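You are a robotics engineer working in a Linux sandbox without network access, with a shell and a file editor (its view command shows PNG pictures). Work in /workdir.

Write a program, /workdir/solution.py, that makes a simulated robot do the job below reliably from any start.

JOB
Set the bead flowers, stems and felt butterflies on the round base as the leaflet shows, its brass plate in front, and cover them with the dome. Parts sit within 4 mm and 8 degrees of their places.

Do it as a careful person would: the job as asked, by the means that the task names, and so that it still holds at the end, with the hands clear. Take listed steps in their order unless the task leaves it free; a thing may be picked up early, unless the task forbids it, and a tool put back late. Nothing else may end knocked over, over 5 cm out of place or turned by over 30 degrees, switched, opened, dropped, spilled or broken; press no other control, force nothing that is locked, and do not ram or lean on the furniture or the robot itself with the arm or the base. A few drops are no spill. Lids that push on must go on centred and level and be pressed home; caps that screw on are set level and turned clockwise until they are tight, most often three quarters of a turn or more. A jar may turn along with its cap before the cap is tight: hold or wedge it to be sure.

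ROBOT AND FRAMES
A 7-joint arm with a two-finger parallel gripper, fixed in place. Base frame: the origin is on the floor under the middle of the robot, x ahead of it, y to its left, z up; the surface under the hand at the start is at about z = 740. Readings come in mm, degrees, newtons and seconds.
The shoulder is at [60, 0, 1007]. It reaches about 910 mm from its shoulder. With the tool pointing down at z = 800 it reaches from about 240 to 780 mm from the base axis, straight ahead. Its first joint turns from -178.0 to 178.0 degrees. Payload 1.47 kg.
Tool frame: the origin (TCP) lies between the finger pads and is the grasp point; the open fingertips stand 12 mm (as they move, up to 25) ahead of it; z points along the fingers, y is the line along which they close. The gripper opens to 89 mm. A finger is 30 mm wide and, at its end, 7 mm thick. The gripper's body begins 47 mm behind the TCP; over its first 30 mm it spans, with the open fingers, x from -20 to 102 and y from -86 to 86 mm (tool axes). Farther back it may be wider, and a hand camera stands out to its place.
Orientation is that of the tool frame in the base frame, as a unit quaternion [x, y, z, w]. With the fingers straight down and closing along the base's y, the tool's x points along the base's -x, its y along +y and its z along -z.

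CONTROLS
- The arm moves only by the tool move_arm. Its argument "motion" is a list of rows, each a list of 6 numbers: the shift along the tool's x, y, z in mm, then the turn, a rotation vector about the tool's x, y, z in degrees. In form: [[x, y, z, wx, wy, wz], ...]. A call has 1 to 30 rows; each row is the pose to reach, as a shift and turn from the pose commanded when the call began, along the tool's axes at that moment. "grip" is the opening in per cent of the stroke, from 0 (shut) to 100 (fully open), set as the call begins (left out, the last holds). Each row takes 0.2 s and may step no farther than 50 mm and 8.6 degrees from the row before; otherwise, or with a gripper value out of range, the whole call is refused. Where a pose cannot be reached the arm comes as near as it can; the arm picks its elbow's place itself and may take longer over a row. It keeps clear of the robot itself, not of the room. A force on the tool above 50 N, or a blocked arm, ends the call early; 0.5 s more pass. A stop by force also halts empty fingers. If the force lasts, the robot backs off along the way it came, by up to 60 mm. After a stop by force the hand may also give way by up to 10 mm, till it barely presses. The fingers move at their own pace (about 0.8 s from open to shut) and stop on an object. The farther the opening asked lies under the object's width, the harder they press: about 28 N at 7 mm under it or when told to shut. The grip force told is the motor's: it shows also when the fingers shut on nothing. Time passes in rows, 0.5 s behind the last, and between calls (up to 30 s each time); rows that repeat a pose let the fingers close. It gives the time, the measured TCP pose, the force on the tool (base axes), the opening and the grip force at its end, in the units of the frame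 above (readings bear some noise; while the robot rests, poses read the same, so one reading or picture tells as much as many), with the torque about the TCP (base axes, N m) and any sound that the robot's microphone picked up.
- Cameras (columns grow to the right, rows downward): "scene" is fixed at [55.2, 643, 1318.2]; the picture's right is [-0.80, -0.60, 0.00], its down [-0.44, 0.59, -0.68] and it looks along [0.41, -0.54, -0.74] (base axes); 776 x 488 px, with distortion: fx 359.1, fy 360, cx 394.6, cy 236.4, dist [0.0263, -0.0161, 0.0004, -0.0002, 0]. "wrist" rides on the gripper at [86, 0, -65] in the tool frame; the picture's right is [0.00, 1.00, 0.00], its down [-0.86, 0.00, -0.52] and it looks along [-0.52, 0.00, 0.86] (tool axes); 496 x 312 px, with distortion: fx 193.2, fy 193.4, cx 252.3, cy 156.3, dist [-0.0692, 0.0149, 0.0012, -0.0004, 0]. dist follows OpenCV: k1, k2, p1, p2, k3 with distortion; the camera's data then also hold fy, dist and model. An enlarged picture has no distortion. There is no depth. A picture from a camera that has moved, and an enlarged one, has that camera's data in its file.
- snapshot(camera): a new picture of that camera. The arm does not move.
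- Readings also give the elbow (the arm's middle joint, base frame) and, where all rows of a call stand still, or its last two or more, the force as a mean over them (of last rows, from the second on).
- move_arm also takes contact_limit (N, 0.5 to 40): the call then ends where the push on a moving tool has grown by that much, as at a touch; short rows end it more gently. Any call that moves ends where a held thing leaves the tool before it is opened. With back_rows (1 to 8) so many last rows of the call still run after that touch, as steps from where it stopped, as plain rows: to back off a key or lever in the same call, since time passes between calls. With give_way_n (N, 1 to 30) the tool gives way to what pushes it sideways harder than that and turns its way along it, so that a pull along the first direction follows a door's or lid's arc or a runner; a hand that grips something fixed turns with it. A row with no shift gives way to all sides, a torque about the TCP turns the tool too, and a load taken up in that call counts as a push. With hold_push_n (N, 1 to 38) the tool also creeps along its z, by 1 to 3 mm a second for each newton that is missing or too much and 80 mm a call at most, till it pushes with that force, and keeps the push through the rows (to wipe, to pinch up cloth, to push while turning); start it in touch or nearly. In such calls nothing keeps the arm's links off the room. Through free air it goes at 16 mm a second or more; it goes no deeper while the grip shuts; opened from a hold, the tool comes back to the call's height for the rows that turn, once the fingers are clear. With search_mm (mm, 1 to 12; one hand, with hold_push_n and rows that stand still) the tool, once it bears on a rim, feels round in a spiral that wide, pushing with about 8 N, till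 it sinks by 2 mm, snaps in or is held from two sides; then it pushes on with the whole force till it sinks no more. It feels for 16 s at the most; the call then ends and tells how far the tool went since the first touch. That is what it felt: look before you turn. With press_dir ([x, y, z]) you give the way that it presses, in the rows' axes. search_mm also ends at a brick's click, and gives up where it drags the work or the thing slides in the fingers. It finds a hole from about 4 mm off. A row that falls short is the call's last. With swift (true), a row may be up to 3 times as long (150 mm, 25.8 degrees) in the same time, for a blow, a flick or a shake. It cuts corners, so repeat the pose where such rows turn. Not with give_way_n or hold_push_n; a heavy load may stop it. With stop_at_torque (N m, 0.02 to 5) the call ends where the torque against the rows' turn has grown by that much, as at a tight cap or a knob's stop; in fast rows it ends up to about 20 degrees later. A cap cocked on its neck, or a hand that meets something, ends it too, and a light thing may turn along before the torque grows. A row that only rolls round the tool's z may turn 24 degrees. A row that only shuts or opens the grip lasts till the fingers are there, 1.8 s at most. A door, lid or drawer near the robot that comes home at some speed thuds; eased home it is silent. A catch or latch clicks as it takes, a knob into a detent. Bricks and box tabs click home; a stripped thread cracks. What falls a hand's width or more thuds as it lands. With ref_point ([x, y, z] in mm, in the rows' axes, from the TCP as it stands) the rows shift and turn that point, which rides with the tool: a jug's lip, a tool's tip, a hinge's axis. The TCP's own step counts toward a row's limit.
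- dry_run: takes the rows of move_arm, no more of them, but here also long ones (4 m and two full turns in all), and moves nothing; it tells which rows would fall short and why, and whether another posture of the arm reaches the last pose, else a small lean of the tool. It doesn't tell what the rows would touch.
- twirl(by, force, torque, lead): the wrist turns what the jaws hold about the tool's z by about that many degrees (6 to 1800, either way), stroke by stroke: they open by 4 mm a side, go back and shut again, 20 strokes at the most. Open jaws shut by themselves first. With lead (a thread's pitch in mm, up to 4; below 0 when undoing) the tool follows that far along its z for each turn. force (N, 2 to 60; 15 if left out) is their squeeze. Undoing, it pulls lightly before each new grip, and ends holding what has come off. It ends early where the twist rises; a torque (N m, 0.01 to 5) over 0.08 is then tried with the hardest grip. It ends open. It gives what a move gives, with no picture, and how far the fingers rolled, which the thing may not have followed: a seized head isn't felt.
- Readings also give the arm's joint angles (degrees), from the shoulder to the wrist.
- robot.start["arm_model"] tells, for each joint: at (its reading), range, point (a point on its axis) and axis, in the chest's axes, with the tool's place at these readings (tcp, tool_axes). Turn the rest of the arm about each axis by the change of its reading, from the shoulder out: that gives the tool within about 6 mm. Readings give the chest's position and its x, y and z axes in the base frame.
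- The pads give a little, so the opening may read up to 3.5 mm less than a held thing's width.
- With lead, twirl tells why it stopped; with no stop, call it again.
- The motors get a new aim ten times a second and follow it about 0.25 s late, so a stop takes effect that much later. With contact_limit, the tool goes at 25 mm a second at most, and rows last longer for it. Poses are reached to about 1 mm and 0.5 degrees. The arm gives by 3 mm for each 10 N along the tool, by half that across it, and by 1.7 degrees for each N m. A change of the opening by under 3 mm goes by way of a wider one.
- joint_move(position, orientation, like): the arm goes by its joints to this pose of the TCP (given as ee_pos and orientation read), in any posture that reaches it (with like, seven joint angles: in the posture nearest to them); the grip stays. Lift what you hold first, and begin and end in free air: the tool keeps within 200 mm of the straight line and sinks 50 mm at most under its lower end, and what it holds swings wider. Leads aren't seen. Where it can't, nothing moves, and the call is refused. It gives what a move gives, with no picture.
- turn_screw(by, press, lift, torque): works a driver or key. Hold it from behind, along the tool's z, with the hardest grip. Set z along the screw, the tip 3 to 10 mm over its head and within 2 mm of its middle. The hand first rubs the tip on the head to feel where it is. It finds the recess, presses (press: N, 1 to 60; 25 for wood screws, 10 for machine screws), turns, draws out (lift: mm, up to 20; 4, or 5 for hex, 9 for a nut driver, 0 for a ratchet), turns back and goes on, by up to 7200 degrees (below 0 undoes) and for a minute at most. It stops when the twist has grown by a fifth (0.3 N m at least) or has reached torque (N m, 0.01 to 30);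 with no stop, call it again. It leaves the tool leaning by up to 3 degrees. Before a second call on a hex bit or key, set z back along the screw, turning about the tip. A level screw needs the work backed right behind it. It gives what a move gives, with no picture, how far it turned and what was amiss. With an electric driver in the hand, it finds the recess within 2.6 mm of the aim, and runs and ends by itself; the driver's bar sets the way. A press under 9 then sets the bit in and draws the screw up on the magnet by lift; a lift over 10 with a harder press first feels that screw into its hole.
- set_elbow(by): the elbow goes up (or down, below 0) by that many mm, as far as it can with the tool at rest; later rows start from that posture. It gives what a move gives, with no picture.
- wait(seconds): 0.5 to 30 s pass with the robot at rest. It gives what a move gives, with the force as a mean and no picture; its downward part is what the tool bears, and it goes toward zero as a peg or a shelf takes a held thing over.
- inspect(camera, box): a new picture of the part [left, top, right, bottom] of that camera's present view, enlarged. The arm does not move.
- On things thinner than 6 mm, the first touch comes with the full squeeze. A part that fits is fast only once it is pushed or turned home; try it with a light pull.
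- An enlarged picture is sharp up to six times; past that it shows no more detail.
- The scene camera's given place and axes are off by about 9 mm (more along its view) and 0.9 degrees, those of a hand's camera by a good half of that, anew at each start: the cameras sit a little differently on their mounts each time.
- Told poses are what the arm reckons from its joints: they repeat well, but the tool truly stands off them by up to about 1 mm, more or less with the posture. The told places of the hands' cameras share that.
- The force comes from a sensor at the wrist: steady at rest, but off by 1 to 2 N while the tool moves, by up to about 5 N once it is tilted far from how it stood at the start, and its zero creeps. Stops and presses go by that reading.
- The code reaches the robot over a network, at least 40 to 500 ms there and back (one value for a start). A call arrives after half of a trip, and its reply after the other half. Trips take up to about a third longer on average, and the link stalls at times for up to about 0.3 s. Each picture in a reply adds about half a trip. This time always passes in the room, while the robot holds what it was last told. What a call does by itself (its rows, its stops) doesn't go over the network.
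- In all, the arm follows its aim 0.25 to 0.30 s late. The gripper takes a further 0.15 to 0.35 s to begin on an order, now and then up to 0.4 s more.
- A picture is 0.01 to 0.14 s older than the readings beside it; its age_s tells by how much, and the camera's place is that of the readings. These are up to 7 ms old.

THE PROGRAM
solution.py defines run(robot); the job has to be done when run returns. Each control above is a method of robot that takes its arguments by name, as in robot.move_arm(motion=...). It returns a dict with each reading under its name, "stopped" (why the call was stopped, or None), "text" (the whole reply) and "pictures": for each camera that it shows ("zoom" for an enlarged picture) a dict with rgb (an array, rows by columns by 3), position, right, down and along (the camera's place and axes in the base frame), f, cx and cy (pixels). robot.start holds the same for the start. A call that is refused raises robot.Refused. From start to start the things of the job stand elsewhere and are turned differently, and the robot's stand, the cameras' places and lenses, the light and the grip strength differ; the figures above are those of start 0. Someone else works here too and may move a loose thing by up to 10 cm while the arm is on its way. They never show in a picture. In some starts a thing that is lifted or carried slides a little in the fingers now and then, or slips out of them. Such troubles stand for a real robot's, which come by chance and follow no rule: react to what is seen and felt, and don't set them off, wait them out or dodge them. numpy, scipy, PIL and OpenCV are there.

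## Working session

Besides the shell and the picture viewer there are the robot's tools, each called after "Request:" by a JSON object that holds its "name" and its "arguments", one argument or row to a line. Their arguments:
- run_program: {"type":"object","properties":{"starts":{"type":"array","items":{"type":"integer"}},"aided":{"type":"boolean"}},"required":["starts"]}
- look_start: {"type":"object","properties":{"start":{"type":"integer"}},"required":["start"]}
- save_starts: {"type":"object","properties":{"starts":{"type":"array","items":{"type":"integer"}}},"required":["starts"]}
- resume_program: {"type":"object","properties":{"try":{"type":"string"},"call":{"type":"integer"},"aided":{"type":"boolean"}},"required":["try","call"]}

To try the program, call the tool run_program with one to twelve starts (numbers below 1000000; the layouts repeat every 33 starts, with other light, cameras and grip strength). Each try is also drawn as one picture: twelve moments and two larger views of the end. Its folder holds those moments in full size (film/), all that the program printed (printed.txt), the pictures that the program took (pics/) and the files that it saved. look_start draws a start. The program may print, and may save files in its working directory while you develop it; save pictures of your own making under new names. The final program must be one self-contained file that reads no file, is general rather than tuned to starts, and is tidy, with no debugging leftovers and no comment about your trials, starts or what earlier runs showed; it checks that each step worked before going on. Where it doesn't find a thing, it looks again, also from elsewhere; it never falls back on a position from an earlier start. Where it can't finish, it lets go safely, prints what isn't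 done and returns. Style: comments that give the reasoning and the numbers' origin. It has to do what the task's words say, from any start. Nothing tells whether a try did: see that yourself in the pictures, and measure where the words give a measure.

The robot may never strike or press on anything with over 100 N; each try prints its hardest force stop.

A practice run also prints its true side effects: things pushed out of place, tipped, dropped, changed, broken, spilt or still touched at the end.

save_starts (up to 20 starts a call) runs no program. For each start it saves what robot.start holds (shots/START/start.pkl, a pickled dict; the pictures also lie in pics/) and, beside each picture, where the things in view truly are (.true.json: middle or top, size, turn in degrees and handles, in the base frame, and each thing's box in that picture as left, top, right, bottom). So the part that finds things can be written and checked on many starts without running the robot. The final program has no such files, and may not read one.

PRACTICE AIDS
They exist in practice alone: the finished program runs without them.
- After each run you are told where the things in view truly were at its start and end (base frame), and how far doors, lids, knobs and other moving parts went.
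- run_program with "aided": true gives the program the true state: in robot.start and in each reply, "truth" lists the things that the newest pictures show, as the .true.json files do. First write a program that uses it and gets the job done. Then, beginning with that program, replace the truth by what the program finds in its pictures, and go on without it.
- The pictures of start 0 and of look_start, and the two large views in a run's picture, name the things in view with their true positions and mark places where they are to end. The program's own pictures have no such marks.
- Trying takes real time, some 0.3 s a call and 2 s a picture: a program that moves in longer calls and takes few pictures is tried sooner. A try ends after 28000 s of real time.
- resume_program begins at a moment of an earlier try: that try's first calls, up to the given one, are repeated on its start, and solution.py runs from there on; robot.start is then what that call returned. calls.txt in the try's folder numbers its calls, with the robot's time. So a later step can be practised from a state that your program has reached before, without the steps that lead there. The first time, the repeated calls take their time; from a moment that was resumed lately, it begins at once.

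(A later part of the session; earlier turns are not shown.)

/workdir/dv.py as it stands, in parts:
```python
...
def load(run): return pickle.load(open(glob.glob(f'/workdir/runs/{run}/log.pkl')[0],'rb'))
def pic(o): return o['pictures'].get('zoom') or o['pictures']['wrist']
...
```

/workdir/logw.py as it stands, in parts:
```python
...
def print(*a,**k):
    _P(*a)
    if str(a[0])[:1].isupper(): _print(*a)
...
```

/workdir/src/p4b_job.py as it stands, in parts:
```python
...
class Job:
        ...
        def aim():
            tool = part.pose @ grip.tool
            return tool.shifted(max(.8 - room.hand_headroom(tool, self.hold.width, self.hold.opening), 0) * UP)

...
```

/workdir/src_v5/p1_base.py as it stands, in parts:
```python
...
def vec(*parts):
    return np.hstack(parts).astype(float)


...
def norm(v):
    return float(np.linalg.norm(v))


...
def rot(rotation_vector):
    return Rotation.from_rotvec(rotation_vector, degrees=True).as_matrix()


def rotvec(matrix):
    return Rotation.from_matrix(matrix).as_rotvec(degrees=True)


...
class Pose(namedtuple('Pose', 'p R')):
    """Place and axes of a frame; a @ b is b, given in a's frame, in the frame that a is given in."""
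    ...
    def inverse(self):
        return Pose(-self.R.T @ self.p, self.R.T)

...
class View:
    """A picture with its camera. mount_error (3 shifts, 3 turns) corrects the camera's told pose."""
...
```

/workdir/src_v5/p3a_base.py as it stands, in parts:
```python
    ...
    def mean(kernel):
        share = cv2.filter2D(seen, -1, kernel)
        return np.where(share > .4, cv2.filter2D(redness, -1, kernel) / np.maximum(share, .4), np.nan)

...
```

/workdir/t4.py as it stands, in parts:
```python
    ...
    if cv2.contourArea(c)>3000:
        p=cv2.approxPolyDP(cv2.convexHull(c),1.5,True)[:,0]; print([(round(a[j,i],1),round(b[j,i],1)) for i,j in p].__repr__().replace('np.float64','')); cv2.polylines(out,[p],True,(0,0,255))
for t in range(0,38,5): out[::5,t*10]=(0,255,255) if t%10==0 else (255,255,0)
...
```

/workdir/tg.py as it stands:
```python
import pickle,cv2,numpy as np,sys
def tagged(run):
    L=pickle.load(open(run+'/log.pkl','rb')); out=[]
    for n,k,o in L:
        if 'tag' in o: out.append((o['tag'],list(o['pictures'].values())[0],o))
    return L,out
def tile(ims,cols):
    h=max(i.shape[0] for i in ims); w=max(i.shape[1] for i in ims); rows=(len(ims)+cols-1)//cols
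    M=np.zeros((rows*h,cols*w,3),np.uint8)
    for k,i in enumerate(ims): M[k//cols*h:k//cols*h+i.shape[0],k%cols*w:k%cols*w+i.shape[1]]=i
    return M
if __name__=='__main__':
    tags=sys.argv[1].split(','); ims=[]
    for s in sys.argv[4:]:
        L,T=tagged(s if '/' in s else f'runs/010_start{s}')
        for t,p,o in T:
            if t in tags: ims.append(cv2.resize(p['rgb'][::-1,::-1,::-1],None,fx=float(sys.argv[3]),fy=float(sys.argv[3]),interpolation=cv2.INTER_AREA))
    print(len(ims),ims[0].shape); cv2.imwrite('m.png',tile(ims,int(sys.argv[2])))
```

```bash
cd /workdir; cut -c1-330 runs/024_start103/trace.txt | head -70; grep -v '^  \[' runs/024_start110/trace.txt | grep -i "orange" | head -12 | cut -c1-150; python tf.py 024
```

```text
DROP plan {'orange': [143.86277974743152, 0.0], 'blue': [199.58290471553238, 0.0], 'purple': [139.4541574936011, 0.0]}
  [1] move 4 t=1.4 p=[288.8, 248.5, 1049.9] F=[0.0, 0.0, -0.3] w=88.8 j=[46, -28, 1, 130, 0, 78, -133] grip=100.0 
  [2] join 0 t=4.2 p=[377.9, 420.5, 1049.7] F=[0.0, 0.0, 0.1] w=88.8 j=[43, 17, 8, 82, 4, 90, -137] 
  [3] pic
  [4] pic
  [5] move 8 t=7.2 p=[307.5, 423.5, 933.6] F=[-0.2, -0.1, 0.1] w=88.8 j=[50, -2, 14, 130, -22, 40, -119] 
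  [6] pic
  [7] move 18 t=11.7 p=[414.2, 440.4, 941.5] F=[0.5, 0.4, 0.1] w=88.8 j=[36, 18, 9, 101, 20, 61, -93] 
  [8] pic
  [9] move 19 t=16.3 p=[406.1, 448.4, 947.3] F=[0.1, 0.3, 0.0] w=88.8 j=[56, 11, -1, 111, -11, 46, 41] 
  [10] move 19 t=20.8 p=[399.6, 455.8, 950.4] F=[0.1, -0.3, -0.1] w=88.8 j=[67, 28, -15, 83, 1, 79, 140] 
  [11] pic
  [12] move 16 t=24.8 p=[460.3, 442.2, 943.1] F=[0.1, -0.2, 0.5] w=88.8 j=[44, 32, -2, 76, 14, 80, 55] 
  [13] pic
  [14] move 15 t=28.6 p=[376.8, 430.1, 943.3] F=[0.3, 0.2, -0.1] w=88.8 j=[46, 14, 8, 104, -2, 63, 1] 
  [15] wait 0 t=29.7 p=[376.9, 430.1, 943.0] F=[-0.3, 0.0, 0.4] w=88.8 j=[46, 14, 8, 104, -2, 63, 2] seconds=0.5 
Trouble: a move ended early (it fell short)
== recover  after call 15
  [16] move 1 t=30.5 p=[376.9, 430.1, 943.0] F=[-0.2, -0.1, 0.1] w=88.8 j=[46, 14, 8, 104, -2, 63, 2] grip=100.0 
  [17] move 7 t=32.5 p=[377.1, 430.0, 983.3] F=[0.1, -0.1, -0.1] w=88.8 j=[46, 12, 8, 100, -2, 69, 1] 
  [18] move 5 t=34.1 p=[376.9, 429.7, 1049.8] F=[0.1, -0.1, 0.0] w=88.8 j=[46, 11, 9, 90, -2, 79, 1] grip=100.0 
  [19] join 0 t=38.5 p=[377.7, 420.3, 1050.1] F=[0.0, 0.1, 0.2] w=88.8 j=[40, 17, 12, 82, 4, 90, -136] 
  [20] pic
  [21] pic
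  [22] move 8 t=41.6 p=[307.2, 423.5, 933.2] F=[-0.1, 0.1, 0.6] w=88.8 j=[46, -2, 18, 130, -22, 40, -118] 
  [23] pic
  [24] move 18 t=46.0 p=[414.7, 441.0, 941.4] F=[0.0, 0.1, 0.4] w=88.8 j=[37, 18, 8, 100, 20, 61, -93] 
  [25] pic
  [26] move 19 t=50.6 p=[406.7, 449.2, 947.4] F=[0.3, 0.2, 0.5] w=88.8 j=[57, 11, -2, 111, -11, 46, 41] 
  [27] move 19 t=55.0 p=[399.3, 456.1, 950.1] F=[0.1, -0.2, 0.0] w=88.8 j=[68, 28, -16, 83, 0, 78, 140] 
  [28] pic
  [29] move 16 t=59.1 p=[460.9, 441.4, 943.5] F=[-0.1, -0.4, 0.1] w=88.8 j=[44, 32, -2, 76, 15, 80, 56] 
  [30] wait 0 t=60.2 p=[460.8, 441.4, 943.6] F=[-0.1, -0.1, 0.2] w=88.8 j=[44, 32, -2, 76, 15, 80, 56] seconds=0.5 
Trouble: a move ended early (it fell short)
== recover  after call 30
  [31] move 1 t=61.0 p=[460.9, 441.4, 943.5] F=[0.0, -0.2, 0.1] w=88.8 j=[44, 32, -2, 76, 15, 80, 56] grip=100.0 
  [32] move 7 t=63.0 p=[460.7, 442.2, 983.2] F=[0.0, -0.2, -0.3] w=88.8 j=[44, 32, -2, 70, 14, 86, 57] 
  [33] move 5 t=64.6 p=[461.4, 441.6, 1049.3] F=[0.0, 0.1, -0.3] w=88.8 j=[43, 34, -2, 56, 14, 98, 60] grip=100.0 
  [34] join 0 t=70.3 p=[377.9, 420.3, 1049.8] F=[0.0, -0.1, 0.0] w=88.8 j=[42, 17, 10, 82, 4, 89, -136] 
  [35] pic
  [36] pic
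  [37] move 8 t=73.5 p=[307.3, 424.3, 934.5] F=[-0.1, 0.1, 0.1] w=88.8 j=[48, -2, 16, 130, -21, 40, -119] 
  [38] wait 0 t=74.6 p=[307.5, 424.1, 934.0] F=[-0.2, -0.1, 0.3] w=88.8 j=[48, -2, 16, 130, -21, 40, -119] seconds=0.5 
Trouble: a move ended early (it fell short)
== recover  after call 38
  [39] move 1 t=75.5 p=[307.5, 424.1, 934.0] F=[0.0, 0.0, 0.3] w=88.8 j=[48, -2, 16, 130, -21, 40, -119] grip=100.0 
  [40] move 7 t=77.5 p=[307.5, 424.2, 974.1] F=[-0.1, -0.1, -0.1] w=88.8 j=[48, -6, 16, 127, -18, 46, -123] 
Not done: the whole display
DROP plan {'purple': [67.01340801123652, 0.0], 'blue': [118.88277531702244, 0.0], 'orange': [68.7418030901739, 0.0]}
survey the orange butterfly 0.74 [319.3 764.4 764.7] 1
== set_part the orange butterfly after call 218
examine the orange butterfly [0.85 0.85] [319.1 763.8 764.1] 0.8 -45.3
plan the orange butterfly 7.47
grip the orange butterfly 61.5 yaw 45 lean 34 own 33 [-7.  0. 13.]
beside the orange butterfly 0.79 [-0.05 -0.01  0.11] 0.7
DROP the orange butterfly at [323. 768. 877.] board [-289.  110.  127.]
== set_part the orange butterfly after call 233
elsewhere the orange butterfly 0.48 [345.4 805.9 758.1] 62
examine the orange butterfly [0.57 0.75] [347.8 807.2 756.2] 67.9 9.4
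plan the orange butterfly inf
024_start100 | turn 0 | red 0.7/0 | yel 1.3/0 | pin 0.4/0 | sho 0.3/0 | med 0.8/0 | lon 0.6/0 | ora 0.8/0/0 | blu 0.3/0/1 | pur 0.6/0/1 | dom 1.0/0
024_start101 | turn 0 | red 0.7/0 | yel 1.1/0 | pin 0.6/0 | sho 1.4/0 | med 0.3/0 | lon 0.6/0 | ora 1.2/0/0 | blu 0.3/0/1 | pur 0.6/0/0 | dom 0.0/0
   moved orange felt butterfly calls 245 246 [390. 778. 764.] [384. 785. 762.] tilt 68
   moved blue felt butterfly calls 331 332 [440. 572. 779.] [432. 586. 765.] tilt 175
024_start102 | turn 0 | red 0.7/0 | yel 0.4/0 | pin 0.6/0 | sho 0.3/0 | med 0.8/0 | lon 0.7/0 | ora 0.3/0/0 | blu 0.9/0/1 | pur 0.7/0/0 | dom 1.0/0
   moved pink bead flower calls 100 101 [442. 142. 765.] [421. 228. 765.] tilt 180
   moved blue felt butterfly calls 442 443 [225. 541. 789.] [268. 473. 765.] tilt 175
024_start103 | turn 92 | red 203.6/0 | yel 333.8/0 | pin 249.1/0 | sho 242.0/0 | med 267.5/0 | lon 144.3/0 | ora 299.7/0/-92 | blu 243.3/0/-92 | pur 195.0/0/-92 | dom 265.3/0
024_start104 | turn 0 | red 0.7/0 | yel 1.0/0 | pin 0.6/0 | sho 0.3/0 | med 0.9/0 | lon 0.7/0 | ora 0.3/0/0 | blu 1.3/0/0 | pur 0.7/0/0 | dom 1.4/0
024_start105 | turn 0 | red 0.7/0 | yel 0.4/0 | pin 0.4/0 | sho 0.3/0 | med 1.5/0 | lon 0.7/0 | ora 0.3/0/0 | blu 1.5/0/0 | pur 0.7/0/0 | dom 1.0/0
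   moved blue felt butterfly calls 300 301 [349. 452. 783.] [319. 473. 765.] tilt 175
024_start106 | turn 0 | red 0.7/0 | yel 0.4/0 | pin 0.4/0 | sho 0.3/0 | med 0.9/0 | lon 0.7/0 | ora 1.1/0/0 | blu 0.3/0/1 | pur 0.6/0/0 | dom 0.0/0
024_start107 | turn -1 | red 0.2/0 | yel 0.9/0 | pin 1.7/0 | sho 1.4/0 | med 0.6/0 | lon 0.7/0 | ora 1.4/0/1 | blu 0.6/0/1 | pur 1.7/0/1 | dom 1.4/0
   moved yellow bead flower calls 122 123 [448. 436. 780.] [446. 461. 780.] tilt 0
024_start108 | turn 0 | red 0.7/0 | yel 0.4/0 | pin 1.3/0 | sho 0.8/0 | med 0.3/0 | lon 0.8/0 | ora 0.3/0/0 | blu 0.3/0/0 | pur 0.8/0/0 | dom 1.4/0
   moved clear display dome calls 508 509 [572. 364. 831.] [576. 296. 831.] tilt 0
024_start109 | turn 0 | red 0.7/0 | yel 0.6/0 | pin 0.4/0 | sho 0.3/0 | med 0.3/0 | lon 0.7/0 | ora 0.3/0/0 | blu 0.3/0/0 | pur 0.6/0/0 | dom 0.0/0
024_start110 | turn 0 | red 0.7/0 | yel 0.6/0 | pin 0.4/0 | sho 0.3/0 | med 0.3/0 | lon 0.6/0 | ora 377.0/66/49 | blu 0.3/0/1 | pur 0.6/0/0 | dom 241.5/0
024_start99 | turn 0 | red 0.7/0 | yel 0.4/0 | pin 0.4/0 | sho 0.3/0 | med 0.3/0 | lon 0.7/0 | ora 0.3/0/0 | blu 0.3/0/0 | pur 0.7/0/0 | dom 1.0/0
```

```bash
cd /workdir && cat > t45.py <<'E'
from dv import *
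L=load('024_start103')
P=lambda o: Pose(vec(o['ee_pos']),Rotation.from_quat(o['orientation']).as_matrix())
prev=L[0][2]
for i,(n,k,o) in enumerate(L):
    if n=='move_arm':
        r=k['motion'][-1]; aim=P(prev)@Pose(vec(r[:3]),rot(r[3:])); d=aim.inverse()@P(o)
        print(i,n,d.p.round(1),rotvec(d.R).round(1),o['stopped'],o['joint angles'], '|',o['text'][:0])
    elif n in('inspect','snapshot'):
        v=View(pic(o)); d=P(prev).inverse()@v.tool; print(i,n,d.p.round(1),rotvec(d.R).round(1),pic(o).get('age_s'))
    if 'ee_pos' in o: prev=o
print(L[14][2]['text']); print(L[15][2]['text'])
E
python t45.py; cat src/p1_base.py | sed -n 1,185p
```

```text
1 move_arm [ 0.4 -0.6  0.1] [0. 0. 0.] None [46.5, -27.7, 0.7, 129.5, 0.3, 78.1, -133.0] | 
3 snapshot [-1.4  0.3  2.9] [0. 0. 0.] 0.114
4 inspect [-1.3  0.1  2.9] [-0. -0.  0.] 0.122
5 move_arm [ 0.1 -0.5 -0.5] [-0.1  0.1  0. ] None [49.6, -2.4, 14.5, 130.2, -21.5, 40.0, -118.8] | 
6 inspect [-1.8  0.3  2.7] [ 0.  -0.1  0. ] 0.105
7 move_arm [-0.1 -0.1  0.4] [ 0.1  0.  -0.2] None [36.2, 18.0, 9.0, 100.6, 19.8, 60.9, -93.1] | 
8 inspect [-1.3 -0.1  3.1] [-0.1  0.1  0. ] 0.116
9 move_arm [-0.3 -0.5  0. ] [0.  0.2 0.3] None [56.2, 10.8, -1.4, 111.0, -11.3, 46.0, 41.2] | 
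10 move_arm [-0.1 -0.7 -0.4] [-0.1  0.2 -0.1] None [67.4, 27.5, -15.4, 82.6, 0.6, 78.7, 139.7] | 
11 inspect [-1.8  0.4  3. ] [-0.1 -0.   0.1] 0.1
12 move_arm [-0.3  0.3  0.3] [ 0.3  0.  -0.1] None [44.2, 32.3, -2.0, 76.1, 14.2, 79.5, 55.4] | 
13 inspect [-2.2 -0.   3.3] [0.1 0.  0. ] 0.109
14 move_arm [ 0.4 -0.5 -0.6] [-0.1  0.   0.1] None [46.5, 13.5, 7.9, 104.1, -2.2, 62.6, 1.4] | 
16 move_arm [0. 0. 0.] [0. 0. 0.] None [46.5, 13.6, 7.9, 104.1, -2.2, 62.7, 1.5] | 
17 move_arm [ 0.   0.2 -0.3] [0. 0. 0.] None [46.2, 12.0, 8.2, 99.5, -1.9, 68.8, 1.3] | 
18 move_arm [-0.4  0.   0.2] [0. 0. 0.] None [46.0, 11.1, 8.6, 89.7, -1.8, 79.4, 1.1] | 
20 snapshot [-1.9  0.4  2.9] [ 0.  -0.1  0.1] 0.094
21 inspect [-1.9  0.3  3.1] [ 0.  -0.   0.1] 0.105
22 move_arm [-0.1 -0.2  0.1] [ 0.1 -0.3  0. ] None [46.4, -2.5, 17.8, 130.4, -21.8, 39.7, -118.4] | 
23 inspect [-2.   0.3  3.1] [-0.1 -0.   0.1] 0.111
24 move_arm [-1.3  0.2  0.4] [0.2 0.2 0.2] None [36.6, 18.2, 8.5, 100.3, 19.9, 61.1, -92.9] | 
25 inspect [-1.4 -0.2  3.3] [-0.1  0.   0. ] 0.122
26 move_arm [-0.2 -0.7  0. ] [-0.   0.2 -0.1] None [56.8, 11.0, -2.0, 110.7, -11.2, 46.2, 41.0] | 
27 move_arm [-0.1  0.2 -0.1] [ 0.1  0.3 -0.1] None [67.9, 27.5, -15.7, 82.8, 0.5, 78.4, 139.8] | 
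28 inspect [-1.8  0.3  3.1] [ 0.  -0.1  0. ] 0.11
29 move_arm [ 0.3  0.6 -0.2] [ 0.4 -0.1  0.2] None [44.2, 32.4, -2.3, 75.9, 14.6, 79.8, 55.5] | 
31 move_arm [ 0.1 -0.   0.1] [0. 0. 0.] None [44.3, 32.4, -2.3, 75.9, 14.6, 79.8, 55.6] | 
32 move_arm [-0.4 -0.6  0.4] [ 0.1  0.1 -0. ] None [43.9, 32.0, -2.1, 70.1, 14.3, 85.8, 57.0] | 
33 move_arm [0.9 0.4 0.2] [-0.1 -0.1  0.1] None [43.0, 34.3, -1.6, 55.7, 14.1, 97.7, 59.6] | 
35 snapshot [-1.5  0.3  3.2] [-0.1  0.   0. ] 0.121
36 inspect [-1.6  0.2  3.3] [-0.1  0.   0.1] 0.101
37 move_arm [-0.3  0.7 -1.1] [-0.3  0.  -0.1] None [48.0, -2.5, 16.1, 130.2, -21.2, 39.8, -119.2] | 
39 move_arm [0. 0. 0.] [0. 0. 0.] None [48.0, -2.4, 16.1, 130.2, -21.1, 39.8, -119.2] | 
40 move_arm [-0.1  0.1 -0.1] [0. 0. 0.] None [48.2, -5.6, 16.1, 126.7, -17.6, 45.9, -122.9] | 
time: 28.6
ee_pos: [376.8, 430.1, 943.3]
orientation: [0.892, 0.452, 0.0, 0.001]
contact_force: [0.3, 0.2, -0.1]
wrist_torque: [-0.02, 0.04, 0.01]
gripper_width: 88.8
gripper_force: 0.0
joint angles: [46.5, 13.5, 7.9, 104.1, -2.2, 62.6, 1.4]
elbow: [137.0, 91.1, 1280.1]
joints allow a turn about the tool's z of: [180.0, -180.0]
chest position: [0.1, 0.0, 1006.9]
chest axes: [[1.0, 0.0, 0.0], [0.0, 1.0, 0.0], [0.0, 0.0, 1.0]]
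time: 29.7
ee_pos: [376.9, 430.1, 943.0]
orientation: [0.892, 0.452, 0.0, 0.001]
contact_force: [-0.3, 0.0, 0.4]
mean force: [-0.15, -0.03, 0.16]
wrist_torque: [0.0, -0.03, 0.01]
gripper_width: 88.8
gripper_force: 0.1
joint angles: [46.5, 13.6, 7.9, 104.1, -2.2, 62.7, 1.5]
elbow: [136.9, 91.9, 1280.1]
chest position: [0.1, 0.0, 1006.9]
chest axes: [[1.0, 0.0, 0.0], [0.0, 1.0, 0.0], [0.0, 0.0, 1.0]]
"""Dome display: flowers, stems and butterflies go on the walnut base, and the dome over them.

Everything is found with the wrist camera. A part is looked at before it is gripped, measured
in the fingers before it is put down, and measured again once it has been let go.
Lengths are in mm, angles in degrees, forces in N.
"""
from collections import namedtuple
from itertools import combinations, permutations, product

import cv2
import numpy as np
from scipy.ndimage import map_coordinates
from scipy.optimize import least_squares
from scipy.spatial.transform import Rotation


class Trouble(Exception):
    """A step did not work out; the text says what was seen or felt."""


# ---------------------------------------------------------------------------------- geometry

UP = np.array([0., 0., 1.])


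def vec(*parts):
    return np.hstack(parts).astype(float)


def first(items):
    return items[0]


def ranked(pairs):
    """(score, thing) pairs, the highest score first."""
    return sorted(pairs, key=first, reverse=True)


def norm(v):
    return float(np.linalg.norm(v))


def unit(v):
    return v / np.maximum(np.linalg.norm(v, axis=-1, keepdims=True), 1e-9)


def wrap(angle):
    return (angle + 180) % 360 - 180


def rot(rotation_vector):
    return Rotation.from_rotvec(rotation_vector, degrees=True).as_matrix()


def rotvec(matrix):
    return Rotation.from_matrix(matrix).as_rotvec(degrees=True)


def trued(matrix):
    """The nearest exact rotation; rounding errors would else grow with each product."""
    return Rotation.from_matrix(matrix).as_matrix()


def rz(angle):
    return rot([0, 0, angle])


def heading(angle):
    return rz(angle)[:, 0]


def bearing(v):
    return float(np.degrees(np.arctan2(v[1], v[0])))


def ring(radius, z=0., n=24):
    a = np.arange(n) * 2 * np.pi / n
    return np.c_[radius * np.cos(a), radius * np.sin(a), np.full(n, z)]


class Pose(namedtuple('Pose', 'p R')):
    """Place and axes of a frame; a @ b is b, given in a's frame, in the frame that a is given in."""

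    def __matmul__(self, other):
        return Pose(self.p + self.R @ other.p, self.R @ other.R)

    def inverse(self):
        return Pose(-self.R.T @ self.p, self.R.T)

    def at(self, points):
        return np.asarray(points, float) @ self.R.T + self.p

    def shifted(self, by):
        return Pose(self.p + by, self.R)

    def turned(self, turn, point):
        """After the turn (a matrix) about a point."""
        return Pose(point + turn @ (self.p - point), turn @ self.R)

    def raised_to(self, z):
        return Pose(vec(self.p[:2], z), self.R)

    @property
    def yaw(self):
        """Turn about the vertical of a frame that stands about upright."""
        return bearing([self.R[0, 0] + self.R[1, 1], self.R[1, 0] - self.R[0, 1]])

    @property
    def tilt(self):
        return float(np.degrees(np.arccos(np.clip(self.R[2, 2], -1, 1))))


def tool_axes(yaw, lean=0.):
    """Fingers down, the camera looking toward the bearing yaw, the fingers leaning that way too."""
    return rz(yaw) @ rot([0, -lean, 0]) @ np.diag([-1., 1., -1.])


def tool_yaw(axes):
    return bearing(axes[:, 1]) - 90


def tool_lean(axes):
    return bearing([-axes[2, 2], axes[:, 2] @ heading(tool_yaw(axes))])


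def fingertip(opening):
    """The fingers swing on 55 mm links: their tips are 12 mm ahead of the TCP when open, 25 at most."""
    return 55 * np.sqrt(1 - ((opening / 2 - 9) / 55) ** 2) - 30


# ---------------------------------------------------------------------------------- camera

# The wrist camera's told place in the tool frame (columns: right, down, along).
MOUNT = Pose(vec(86.35, 0, -65.25), trued([[0, -.85599, -.517], [1, 0, 0], [0, -.517, .85599]]))


class View:
    """A picture with its camera. mount_error (3 shifts, 3 turns) corrects the camera's told pose."""

    def __init__(self, picture, mount_error=(0,) * 6, gains=(1, 1, 1)):
        self.rgb = picture['rgb'].astype(np.float32) * np.float32(gains)
        self.smooth = cv2.GaussianBlur(self.rgb, (0, 0), .8)
        self.maps = {}
        self.f = vec(picture['f'], picture.get('fy') or picture['f'])
        self.centre = vec(picture['cx'], picture['cy'])
        self.dist = picture.get('dist')
        self.size = vec(self.rgb.shape[1::-1])
        axes = np.stack([picture[k] for k in ('right', 'down', 'along')], 1)
        self.told = Pose(vec(picture['position']), trued(axes))
        self.tool = self.told @ MOUNT.inverse()
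        self.correct(mount_error)

    def correct(self, mount_error):
        self.eye = self.told @ Pose(vec(mount_error[:3]), rot(mount_error[3:6]))
        return self

    def depth(self, points):
        return (points - self.eye.p) @ self.eye.R[:, 2]

    def project(self, points):
        q = (points - self.eye.p) @ self.eye.R
        z = np.maximum(q[..., 2], 1.)
        x, y = np.clip(q[..., 0] / z, -3, 3), np.clip(q[..., 1] / z, -3, 3)
        if self.dist is not None:
            k1, k2, p1, p2, k3 = self.dist
            r = np.minimum(x * x + y * y, 3.)
            g = 1 + r * (k1 + r * (k2 + r * k3))
            x, y = (x * g + 2 * p1 * x * y + p2 * (r + 2 * x * x),
                    y * g + p1 * (r + 2 * y * y) + 2 * p2 * x * y)
        return np.stack([x, y], -1) * self.f + self.centre

    def inside(self, pixels, margin=2):
        return ((pixels >= margin) & (pixels <= self.size - 1 - margin)).all(-1)

    def sample(self, image, pixels):
        """Values of an image of this view at an (n, m, 2) array of pixels; 0 off the picture."""
        return cv2.remap(image, pixels.astype(np.float32), None, cv2.INTER_LINEAR)


def grid(centre, half, step):
    """Level square of points around centre, as a (rows, columns, 3) array; x grows with the column."""
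    g = np.arange(-int(half / step), int(half / step) + 1) * float(step)
    x, y = np.meshgrid(g, g)
    return np.stack([x, y, 0 * x], -1) + centre
```

```bash
cd /workdir && ls shots | tr '\n' ' '; cat > t46.py <<'E'
from dv import *
P=lambda o: Pose(vec(o['ee_pos']),Rotation.from_quat(o['orientation']).as_matrix())
rows={}
for f in glob.glob('shots/*/start.pkl'):
    o=pickle.load(open(f,'rb')); rows[int(f.split('/')[1])]=o
for f in glob.glob('runs/02[0-4]_start*/log.pkl'):
    n=int(f.split('start')[1].split('/')[0])
    if n in rows: continue
    o=pickle.load(open(f,'rb'))[0][2]
    if o['time']==0: rows[n]=o
for n in sorted(rows):
    o=rows[n]; v=View(o['pictures']['wrist']); d=P(o).inverse()@v.tool
    print(n,d.p.round(1),rotvec(d.R).round(1),round(o['pictures']['wrist']['f'],1),o['pictures']['wrist']['rgb'].shape,o['gripper_width'],end=' | ' if n%2==0 else '\n')
E
python t46.py
```

```text
0 1 10 11 12 13 14 15 16 17 18 19 2 20 21 22 3 4 5 6 7 8 9 0 [-0.4 -0.2  0.3] [ 0.   0.  -0.1] 193.2 (312, 496, 3) 88.8 | 1 [-0.1  0.6  0.2] [-0. -0. -0.] 193.2 (312, 496, 3) 88.8
2 [0.2 0.1 0.2] [ 0.1  0.1 -0.1] 193.2 (312, 496, 3) 88.8 | 3 [ 0.2 -0.3 -0.2] [-0.1  0.   0.1] 193.2 (312, 496, 3) 88.8
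4 [-0.3 -0.3  0. ] [-0.  -0.  -0.1] 193.2 (312, 496, 3) 88.7 | 5 [ 0.5 -0.1  0.2] [-0.   0.1  0. ] 193.2 (312, 496, 3) 88.9
6 [ 0.2  0.4 -0. ] [ 0.   0.  -0.1] 193.2 (312, 496, 3) 88.8 | 7 [-0.  -0.1 -0.2] [0.1 0.  0.1] 193.2 (312, 496, 3) 88.8
8 [-0.   0.4 -0.3] [-0.1  0.  -0.1] 193.2 (312, 496, 3) 88.8 | 9 [-0.4 -0.1 -0.1] [ 0.1 -0.1  0.1] 193.2 (312, 496, 3) 88.8
10 [ 0.3  0.4 -0.4] [ 0.  -0.1 -0. ] 193.2 (312, 496, 3) 88.8 | 11 [ 0.2 -0.6 -0.2] [-0.1  0.  -0.1] 193.2 (312, 496, 3) 88.8
12 [0.1 0.2 0.1] [0.1 0.  0.1] 193.2 (312, 496, 3) 88.7 | 13 [-0.1  0.1  0.1] [0. 0. 0.] 193.2 (312, 496, 3) 88.8
14 [-0.1  0.  -0. ] [-0.   0.   0.1] 193.2 (312, 496, 3) 88.8 | 15 [ 0.2 -0.2  0.1] [ 0. -0.  0.] 193.2 (312, 496, 3) 88.7
16 [-0.2 -0.8 -0.6] [-0.1 -0.1  0. ] 193.2 (312, 496, 3) 88.8 | 17 [-0.  -0.3  0.1] [-0. -0.  0.] 193.2 (312, 496, 3) 88.8
18 [0.2 0.1 0.2] [0. 0. 0.] 193.2 (312, 496, 3) 88.7 | 19 [ 0.3  0.1 -0. ] [ 0.   0.1 -0. ] 193.2 (312, 496, 3) 88.8
20 [-0.3 -0.3 -0.1] [0.1 0.  0.1] 193.2 (312, 496, 3) 88.7 | 21 [-0.   0.2  1. ] [ 0.   0.  -0.1] 193.2 (312, 496, 3) 88.8
22 [-0.4 -0.1  0.2] [-0.1  0.1  0. ] 193.2 (312, 496, 3) 88.8 | 48 [ 0.  -0.3 -0.1] [-0.   0.  -0.1] 193.2 (312, 496, 3) 88.7 | 49 [ 0.3  0.3 -0. ] [ 0.2 -0.1 -0. ] 193.2 (312, 496, 3) 88.7
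50 [-0.1 -0.1  0. ] [-0. -0. -0.] 193.2 (312, 496, 3) 88.7 | 51 [-0.2 -0.1  0.1] [-0.1 -0.   0.1] 193.2 (312, 496, 3) 88.8
52 [-0.2  0.2 -0.1] [ 0. -0.  0.] 193.2 (312, 496, 3) 88.8 | 53 [-0.6  0.1  0. ] [-0.  -0.  -0.1] 193.2 (312, 496, 3) 88.8
54 [-0.5 -0.4  0.1] [0.1 0.  0.1] 193.2 (312, 496, 3) 88.8 | 55 [ 0.2  0.1 -0.1] [-0.   0.   0.1] 193.2 (312, 496, 3) 88.9
66 [ 0.2  0.1 -0.1] [ 0.1 -0.   0. ] 193.2 (312, 496, 3) 88.8 | 67 [ 0.1 -0.1 -0.2] [ 0.1 -0.1 -0. ] 193.2 (312, 496, 3) 88.7
69 [ 0.1  0.5 -0.2] [-0.  0. -0.] 193.2 (312, 496, 3) 88.7
71 [-0.6 -0.2 -0.1] [-0.  -0.1  0. ] 193.2 (312, 496, 3) 88.8
72 [0.3 0.3 0.3] [ 0.1  0.  -0. ] 193.2 (312, 496, 3) 88.8 | 73 [-0.5  0.4  0. ] [-0.  -0.   0.1] 193.2 (312, 496, 3) 88.8
74 [-0.3  0.2 -0.1] [ 0.   0.1 -0. ] 193.2 (312, 496, 3) 88.9 | 75 [-0.  -0.3 -0.5] [ 0.  -0.1 -0. ] 193.2 (312, 496, 3) 88.9
76 [-0.1 -0.3  0.4] [ 0. -0. -0.] 193.2 (312, 496, 3) 88.9 | 77 [-0.5 -0.5 -0.2] [ 0.  -0.1  0. ] 193.2 (312, 496, 3) 88.8
79 [ 0.3  0.4 -0.2] [ 0.   0.  -0.1] 193.2 (312, 496, 3) 88.8
80 [ 0.2 -0.  -0. ] [-0.  0.  0.] 193.2 (312, 496, 3) 88.8 | 81 [ 0.2  0.2 -0.2] [-0.1 -0.   0. ] 193.2 (312, 496, 3) 88.8
99 [-0.3  0.3  0.2] [-0.1 -0.   0. ] 193.2 (312, 496, 3) 88.8
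100 [-0.7  0.2  0.1] [-0.  -0.  -0.1] 193.2 (312, 496, 3) 88.8 | 101 [-0.5 -0.2  0.3] [-0.1 -0.1  0. ] 193.2 (312, 496, 3) 88.8
102 [-0.3 -0.2 -0.2] [-0.1  0.   0.1] 193.2 (312, 496, 3) 88.7 | 103 [-1.3  0.1  3.2] [-0.1  0.  -0. ] 193.2 (312, 496, 3) 88.8
104 [ 0.  -0.2  0.1] [-0.   0.1 -0. ] 193.2 (312, 496, 3) 88.9 | 105 [-0.4  0.1 -0.2] [ 0. -0. -0.] 193.2 (312, 496, 3) 88.8
106 [ 0.3 -0.2 -0. ] [ 0.1 -0.  -0.1] 193.2 (312, 496, 3) 88.8 | 107 [ 0.1 -0.1 -0. ] [-0.  0.  0.] 193.2 (312, 496, 3) 88.9
108 [ 0.4  0.2 -0. ] [0.1 0.  0.1] 193.2 (312, 496, 3) 88.8 | 109 [-0.2 -0.2  0. ] [-0.   0.  -0.1] 193.2 (312, 496, 3) 88.7
110 [-0.3 -0.5 -0.1] [-0.1 -0.   0.1] 193.2 (312, 496, 3) 88.7 | 
```

```bash
cd /workdir && grep -n "MOUNT\|\.tool\b" src/*.py | grep -v "grip.tool" | cut -c1-190; cat src/p3a_base.py
```

```text
src/p1_base.py:134:MOUNT = Pose(vec(86.35, 0, -65.25), trued([[0, -.85599, -.517], [1, 0, 0], [0, -.517, .85599]]))
src/p1_base.py:150:        self.tool = self.told @ MOUNT.inverse()
src/p2_arm.py:197:        off, share = self.pose.inverse() @ view.tool, .35 if self.near(view.tool, 2) else 1
src/p2_arm.py:206:        eye = self.pose @ MOUNT
src/p3d_room.py:23:    return [piece([np.array(list(product(*box.T))) * [1, side, 1]], 'black', 0, 0, anchor=MOUNT.p, trust=0)
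src/p4b_job.py:242:        sight = unit(points.mean(0) - (self.arm.pose @ MOUNT).p)
src/p4b_job.py:291:                    eye = (tool @ MOUNT).p
src/p4b_job.py:493:        frame = Pose(pose.at(self.hold.point), rz(tool_yaw(view.tool.R)))
src/p4b_job.py:503:        expected = view.tool @ before.shifted(-self.skew)
src/p4b_job.py:507:            pose = expected.turned(rot(nod * view.tool.R[:, 1]), pivot)
src/p4b_job.py:513:        print('held', part, round(score, 2), 'moved', ((pose.p - expected.p) @ rz(tool_yaw(view.tool.R))).round(2), 'rot', (rotvec(pose.R @ expected.R.T) @ rz(tool_yaw(vie
src/p4b_job.py:518:        self.held = (view.tool.inverse() @ pose).shifted(self.skew)
src/p4b_job.py:546:        self.skew = -bias * sight @ beside.tool.R * (part.kind == 'butterfly')


# ---------------------------------------------------------------------------------- the base's holes

# Heights and sizes, measured in calibrated pictures. The base's frame has its origin in the middle
# of the platform, x to the right and y to the back; the brass plate lies at -y.
BOARD_Z, BASE_Z, HOLE_DEPTH, LEDGE_DROP = 750., 780., 16., 8.
HOLES = dict(red=(0, -53), yellow=(-50, 35), pink=(50, 35), short=(36, -18), medium=(-36, -18), long=(0, 22))
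HOLES = {name: vec(place, 0) for name, place in HOLES.items()}


def disc(step, outer, inner=0., reach=None):
    """Averaging kernel over a disc or ring, for maps with that step."""
    r = np.linalg.norm(grid(0, reach or outer, step), axis=-1)
    mask = ((r >= inner) & (r <= outer)).astype(np.float32)
    return mask / mask.sum()


def peaks(score, apart, count, least):
    """Cells of the highest local maxima, best first."""
    tops = (score >= cv2.dilate(score, np.ones((2 * apart + 1,) * 2, np.uint8))) & (score > least)
    return sorted(zip(*np.nonzero(tops)), key=lambda cell: -score[cell])[:count]


def brown_discs(view):
    """Where the base may be, as (score, point): discs of its size that are redder than all round them.

    Only differences of log(red / blue) count, so the camera's colour cast drops out.
    """
    step = 4
    points = grid(vec(300, 0, BASE_Z - LEDGE_DROP), 950, step)
    pixels = view.project(points)
    seen = (view.inside(pixels) & (view.depth(points) > 50)).astype(np.float32)
    smooth = cv2.blur(view.rgb, (3, 3)) + 6
    redness = view.sample(np.log(smooth[..., 0] / smooth[..., 2]), pixels) * seen

    def mean(kernel):
        share = cv2.filter2D(seen, -1, kernel)
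        return np.where(share > .4, cv2.filter2D(redness, -1, kernel) / np.maximum(share, .4), np.nan)

    around = grid(0, 130, step)
    sector = np.floor(np.arctan2(around[..., 1], around[..., 0]) / np.pi * 4) % 8
    drops = []
    for k in range(8):
        inner, outer = (disc(step, *radii, reach=130) * (sector == k) for radii in ((92, 50), (130, 108)))
        drops.append(mean(inner / inner.sum()) - mean(outer / outer.sum()))
    # The worst two sectors are left out, since a finger or the board's frame may lie there.
    score = np.sort(np.nan_to_num(drops), axis=0)[2:5].mean(0).astype(np.float32)
    return [(score[cell], vec(points[cell][:2], BASE_Z)) for cell in peaks(score, 25, 3, .06)]


def hole_map(view, centre, half):
    """Level points around centre, and how much each looks like a dark hole in a bright brass ring."""
    step = .5
    points = grid(centre, half, step)
    pixels = view.project(points)
    light = np.log(view.sample(view.rgb[..., :2].mean(-1), pixels) + 8)
    score = cv2.filter2D(light, -1, disc(step, 4.6, 3.6, 5) - disc(step, 2.5, 0, 5))
    return points, score * cv2.erode(view.inside(pixels).astype(np.uint8), np.ones((21, 21), np.uint8))


def hole_centre(view, point):
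    """Fits a circle to the step from the dark hole to its ring, along 32 rays."""
    light = cv2.GaussianBlur(view.rgb[..., :2].mean(-1), (0, 0), .6)
    rays, radii = ring(1, n=32), np.arange(1.5, 4.6, .05)
    for _ in range(2):
        pixels = view.project(point + rays[:, None] * radii[:, None])
        profiles = map_coordinates(light, [pixels[..., 1], pixels[..., 0]], mode='nearest')
        edge = radii[np.gradient(profiles, axis=1).argmax(1)]
        circle = least_squares(lambda x: rays[:, :2] @ x[:2] + x[2] - edge, [0, 0, 3.1], loss='cauchy', f_scale=.15)
        point = point + vec(circle.x[:2], 0)
    return point


def match_holes(view, centre, slack):
    """The empty base's pose and its holes by name, from one picture; None without five holes in pattern."""
    points, score = hole_map(view, centre, 65 + slack)
    found = np.array([points[cell] for cell in peaks(score, 10, 12, .2)]).reshape(-1, 3)
    pattern, best = np.array(list(HOLES.values())), None
    for a, b in permutations(found, 2):
        for p, q in combinations(pattern, 2):
            if abs(norm(a - b) / norm(p - q) - 1) < .07:
                turn = rz(bearing(b - a) - bearing(q - p))
                pose = Pose((a + b) / 2 - turn @ (p + q) / 2, turn)
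                gaps = np.linalg.norm(pose.at(pattern)[:, None] - found, axis=2)
                misfit = np.minimum(gaps.min(1), 4).sum()
                if (gaps.min(1) < 4).sum() >= 5 and (best is None or misfit < best[0]):
                    best = misfit, pose, gaps
    if best is None:
        return None
    return best[1], {name: hole_centre(view, found[gaps.argmin()])
                     for name, gaps in zip(HOLES, best[2]) if gaps.min() < 4}


def calibrate(sightings, base):
    """The camera's mount error and the base's pose that explain the holes' pixels in all views.

    sightings are (view, hole's name, pixel). The task gives the mount's error as some 5 mm and 0.5 degrees.
    """
    def misfit(x):
        pose, rest = Pose(x[6:9], rz(x[9])), [x[:3] / 5, x[3:6] / .5, x[8:9] - BASE_Z]
        for view, name, pixel in sightings:
            point = pose.at(HOLES[name])
            rest.append((view.correct(x[:6]).project(point) - pixel) * view.depth(point) / view.f / .2)
        return np.concatenate(rest)

    fit = least_squares(misfit, vec(np.zeros(6), base.p, base.yaw), loss='soft_l1')
    return fit.x[:6], Pose(fit.x[6:9], rz(fit.x[9])), .2 * float(np.median(np.abs(fit.fun[7:])))
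```

Request:
{"name": "save_starts", "arguments": {
  "starts": [132,133,134,135,136,137,138,139,140,141,142,143,144,145,146,147,148,149,150,151]
}}

```text
shots/132: start.pkl, pics/000_scene.true.json, pics/000_wrist.true.json
shots/133: start.pkl, pics/000_scene.true.json, pics/000_wrist.true.json
shots/134: start.pkl, pics/000_scene.true.json, pics/000_wrist.true.json
shots/135: start.pkl, pics/000_scene.true.json, pics/000_wrist.true.json
shots/136: start.pkl, pics/000_scene.true.json, pics/000_wrist.true.json
shots/137: start.pkl, pics/000_scene.true.json, pics/000_wrist.true.json
shots/138: start.pkl, pics/000_scene.true.json, pics/000_wrist.true.json
shots/139: start.pkl, pics/000_scene.true.json, pics/000_wrist.true.json
shots/140: start.pkl, pics/000_scene.true.json, pics/000_wrist.true.json
shots/141: start.pkl, pics/000_scene.true.json, pics/000_wrist.true.json
shots/142: start.pkl, pics/000_scene.true.json, pics/000_wrist.true.json
shots/143: start.pkl, pics/000_scene.true.json, pics/000_wrist.true.json
shots/144: start.pkl, pics/000_scene.true.json, pics/000_wrist.true.json
shots/145: start.pkl, pics/000_scene.true.json, pics/000_wrist.true.json
shots/146: start.pkl, pics/000_scene.true.json, pics/000_wrist.true.json
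shots/147: start.pkl, pics/000_scene.true.json, pics/000_wrist.true.json
shots/148: start.pkl, pics/000_scene.true.json, pics/000_wrist.true.json
shots/149: start.pkl, pics/000_scene.true.json, pics/000_wrist.true.json
shots/150: start.pkl, pics/000_scene.true.json, pics/000_wrist.true.json
shots/151: start.pkl, pics/000_scene.true.json, pics/000_wrist.true.json
```

Request:
{"name": "save_starts", "arguments": {
  "starts": [165,166,167,168,169,170,171,172,173,174,175,176,177,178,179,180,181,182,183,184]
}}

```text
shots/165: start.pkl, pics/000_scene.true.json, pics/000_wrist.true.json
shots/166: start.pkl, pics/000_scene.true.json, pics/000_wrist.true.json
shots/167: start.pkl, pics/000_scene.true.json, pics/000_wrist.true.json
shots/168: start.pkl, pics/000_scene.true.json, pics/000_wrist.true.json
shots/169: start.pkl, pics/000_scene.true.json, pics/000_wrist.true.json
shots/170: start.pkl, pics/000_scene.true.json, pics/000_wrist.true.json
shots/171: start.pkl, pics/000_scene.true.json, pics/000_wrist.true.json
shots/172: start.pkl, pics/000_scene.true.json, pics/000_wrist.true.json
shots/173: start.pkl, pics/000_scene.true.json, pics/000_wrist.true.json
shots/174: start.pkl, pics/000_scene.true.json, pics/000_wrist.true.json
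shots/175: start.pkl, pics/000_scene.true.json, pics/000_wrist.true.json
shots/176: start.pkl, pics/000_scene.true.json, pics/000_wrist.true.json
shots/177: start.pkl, pics/000_scene.true.json, pics/000_wrist.true.json
shots/178: start.pkl, pics/000_scene.true.json, pics/000_wrist.true.json
shots/179: start.pkl, pics/000_scene.true.json, pics/000_wrist.true.json
shots/180: start.pkl, pics/000_scene.true.json, pics/000_wrist.true.json
shots/181: start.pkl, pics/000_scene.true.json, pics/000_wrist.true.json
shots/182: start.pkl, pics/000_scene.true.json, pics/000_wrist.true.json
shots/183: start.pkl, pics/000_scene.true.json, pics/000_wrist.true.json
shots/184: start.pkl, pics/000_scene.true.json, pics/000_wrist.true.json
```

Request:
{"name": "save_starts", "arguments": {
  "starts": [201,202,203,204,205,206,207,208,209,210,211,212,213,214,215,216,217,218,219,220]
}}

```text
shots/201: start.pkl, pics/000_scene.true.json, pics/000_wrist.true.json
shots/202: start.pkl, pics/000_scene.true.json, pics/000_wrist.true.json
shots/203: start.pkl, pics/000_scene.true.json, pics/000_wrist.true.json
shots/204: start.pkl, pics/000_scene.true.json, pics/000_wrist.true.json
shots/205: start.pkl, pics/000_scene.true.json, pics/000_wrist.true.json
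shots/206: start.pkl, pics/000_scene.true.json, pics/000_wrist.true.json
shots/207: start.pkl, pics/000_scene.true.json, pics/000_wrist.true.json
shots/208: start.pkl, pics/000_scene.true.json, pics/000_wrist.true.json
shots/209: start.pkl, pics/000_scene.true.json, pics/000_wrist.true.json
shots/210: start.pkl, pics/000_scene.true.json, pics/000_wrist.true.json
shots/211: start.pkl, pics/000_scene.true.json, pics/000_wrist.true.json
shots/212: start.pkl, pics/000_scene.true.json, pics/000_wrist.true.json
shots/213: start.pkl, pics/000_scene.true.json, pics/000_wrist.true.json
shots/214: start.pkl, pics/000_scene.true.json, pics/000_wrist.true.json
shots/215: start.pkl, pics/000_scene.true.json, pics/000_wrist.true.json
shots/216: start.pkl, pics/000_scene.true.json, pics/000_wrist.true.json
shots/217: start.pkl, pics/000_scene.true.json, pics/000_wrist.true.json
shots/218: start.pkl, pics/000_scene.true.json, pics/000_wrist.true.json
shots/219: start.pkl, pics/000_scene.true.json, pics/000_wrist.true.json
shots/220: start.pkl, pics/000_scene.true.json, pics/000_wrist.true.json
```

Request:
{"name": "save_starts", "arguments": {
  "starts": [234,235,236,237,238,239,240,241,242,243,244,245,246,247,248,249,250,251,252,253]
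}}

```text
shots/234: start.pkl, pics/000_scene.true.json, pics/000_wrist.true.json
shots/235: start.pkl, pics/000_scene.true.json, pics/000_wrist.true.json
shots/236: start.pkl, pics/000_scene.true.json, pics/000_wrist.true.json
shots/237: start.pkl, pics/000_scene.true.json, pics/000_wrist.true.json
shots/238: start.pkl, pics/000_scene.true.json, pics/000_wrist.true.json
shots/239: start.pkl, pics/000_scene.true.json, pics/000_wrist.true.json
shots/240: start.pkl, pics/000_scene.true.json, pics/000_wrist.true.json
shots/241: start.pkl, pics/000_scene.true.json, pics/000_wrist.true.json
shots/242: start.pkl, pics/000_scene.true.json, pics/000_wrist.true.json
shots/243: start.pkl, pics/000_scene.true.json, pics/000_wrist.true.json
shots/244: start.pkl, pics/000_scene.true.json, pics/000_wrist.true.json
shots/245: start.pkl, pics/000_scene.true.json, pics/000_wrist.true.json
shots/246: start.pkl, pics/000_scene.true.json, pics/000_wrist.true.json
shots/247: start.pkl, pics/000_scene.true.json, pics/000_wrist.true.json
shots/248: start.pkl, pics/000_scene.true.json, pics/000_wrist.true.json
shots/249: start.pkl, pics/000_scene.true.json, pics/000_wrist.true.json
shots/250: start.pkl, pics/000_scene.true.json, pics/000_wrist.true.json
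shots/251: start.pkl, pics/000_scene.true.json, pics/000_wrist.true.json
shots/252: start.pkl, pics/000_scene.true.json, pics/000_wrist.true.json
shots/253: start.pkl, pics/000_scene.true.json, pics/000_wrist.true.json
```

Request:
{"name": "save_starts", "arguments": {
  "starts": [264,265,266,267,268,269,270,271,272,273,274,275,276,277,278,279,283,284,285,286]
}}

```text
shots/264: start.pkl, pics/000_scene.true.json, pics/000_wrist.true.json
shots/265: start.pkl, pics/000_scene.true.json, pics/000_wrist.true.json
shots/266: start.pkl, pics/000_scene.true.json, pics/000_wrist.true.json
shots/267: start.pkl, pics/000_scene.true.json, pics/000_wrist.true.json
shots/268: start.pkl, pics/000_scene.true.json, pics/000_wrist.true.json
shots/269: start.pkl, pics/000_scene.true.json, pics/000_wrist.true.json
shots/270: start.pkl, pics/000_scene.true.json, pics/000_wrist.true.json
shots/271: start.pkl, pics/000_scene.true.json, pics/000_wrist.true.json
shots/272: start.pkl, pics/000_scene.true.json, pics/000_wrist.true.json
shots/273: start.pkl, pics/000_scene.true.json, pics/000_wrist.true.json
shots/274: start.pkl, pics/000_scene.true.json, pics/000_wrist.true.json
shots/275: start.pkl, pics/000_scene.true.json, pics/000_wrist.true.json
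shots/276: start.pkl, pics/000_scene.true.json, pics/000_wrist.true.json
shots/277: start.pkl, pics/000_scene.true.json, pics/000_wrist.true.json
shots/278: start.pkl, pics/000_scene.true.json, pics/000_wrist.true.json
shots/279: start.pkl, pics/000_scene.true.json, pics/000_wrist.true.json
shots/283: start.pkl, pics/000_scene.true.json, pics/000_wrist.true.json
shots/284: start.pkl, pics/000_scene.true.json, pics/000_wrist.true.json
shots/285: start.pkl, pics/000_scene.true.json, pics/000_wrist.true.json
shots/286: start.pkl, pics/000_scene.true.json, pics/000_wrist.true.json
```

```bash
cd /workdir && cat > t46.py <<'E'
from dv import *
P=lambda o: Pose(vec(o['ee_pos']),Rotation.from_quat(o['orientation']).as_matrix())
rows={}
for f in glob.glob('shots/*/start.pkl'):
    o=pickle.load(open(f,'rb')); rows[int(f.split('/')[1])]=o
T=[]
for n in sorted(rows):
    o=rows[n]; w=o['pictures']['wrist']; v=View(w); d=P(o).inverse()@v.tool
    rgb=w['rgb'].astype(float); low=rgb[150:]; m=np.median(rgb.reshape(-1,3),axis=0)
    g=cv2.cvtColor(w['rgb'],cv2.COLOR_RGB2GRAY).astype(np.float32); grain=np.median(np.abs(g-cv2.GaussianBlur(g,(0,0),1)))
    T.append((n,norm(d.p),norm(rotvec(d.R)),w['f'],w['cx'],w['dist'][0],m.mean(),m[0]/m[2],m[1]/m[2],grain,grain/m.mean()*100,(rgb.max(2)>=250).mean()*100,o['ee_pos'][2]))
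T=np.array(T); names='n off rot f cx k1 light r/b g/b grain relgrain sat z'.split()
print(len(T))
for i,k in enumerate(names[1:],1):
    s=T[np.argsort(T[:,i])]; print(k,'median',np.median(T[:,i]).round(2),'low',[(int(r[0]),round(r[i],2)) for r in s[:4]],'high',[(int(r[0]),round(r[i],2)) for r in s[-5:]])
E
python t46.py | sed 's/np.float64//g'
```

```text
123
off median 0.45 low [(278, (0.11)), (209, (0.15)), (14, (0.15)), (171, (0.16))] high [(286, (0.9)), (21, (0.99)), (16, (1.04)), (179, (1.22)), (215, (4.39))]
rot median 0.1 low [(13, (0.01)), (15, (0.02)), (275, (0.03)), (143, (0.03))] high [(214, (0.15)), (239, (0.15)), (140, (0.15)), (249, (0.16)), (251, (0.16))]
f median 193.2 low [(0, (193.2)), (1, (193.2)), (2, (193.2)), (3, (193.2))] high [(279, (193.2)), (283, (193.2)), (284, (193.2)), (285, (193.2)), (286, (193.2))]
cx median 252.3 low [(0, (252.3)), (1, (252.3)), (2, (252.3)), (3, (252.3))] high [(279, (252.3)), (283, (252.3)), (284, (252.3)), (285, (252.3)), (286, (252.3))]
k1 median -0.07 low [(0, (-0.07)), (1, (-0.07)), (2, (-0.07)), (3, (-0.07))] high [(279, (-0.07)), (283, (-0.07)), (284, (-0.07)), (285, (-0.07)), (286, (-0.07))]
light median 104.33 low [(265, (67.67)), (20, (68.33)), (273, (76.0)), (275, (78.0))] high [(220, (132.33)), (148, (135.33)), (208, (138.67)), (10, (139.67)), (244, (156.33))]
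r/b median 1.33 low [(140, (1.08)), (145, (1.1)), (146, (1.1)), (20, (1.11))] high [(285, (1.52)), (275, (1.54)), (238, (1.54)), (18, (1.62)), (176, (1.65))]
g/b median 1.18 low [(146, (1.02)), (140, (1.02)), (143, (1.05)), (208, (1.05))] high [(18, (1.29)), (275, (1.3)), (285, (1.3)), (238, (1.33)), (176, (1.35))]
grain median 1.33 low [(239, (0.73)), (8, (0.77)), (238, (0.77)), (265, (0.81))] high [(286, (1.97)), (220, (2.02)), (144, (2.06)), (271, (2.1)), (244, (2.21))]
relgrain median 1.32 low [(8, (0.73)), (135, (0.73)), (239, (0.74)), (245, (0.78))] high [(246, (1.89)), (271, (1.93)), (219, (1.94)), (243, (1.98)), (201, (1.99))]
sat median 0.01 low [(1, (0.0)), (3, (0.0)), (4, (0.0)), (8, (0.0))] high [(207, (3.95)), (10, (5.53)), (146, (5.58)), (208, (6.02)), (244, (12.23))]
z median 1056.1 low [(275, (999.8)), (249, (1002.5)), (248, (1003.0)), (242, (1004.2))] high [(277, (1107.8)), (205, (1108.3)), (251, (1108.7)), (180, (1109.0)), (4, (1109.8))]
```

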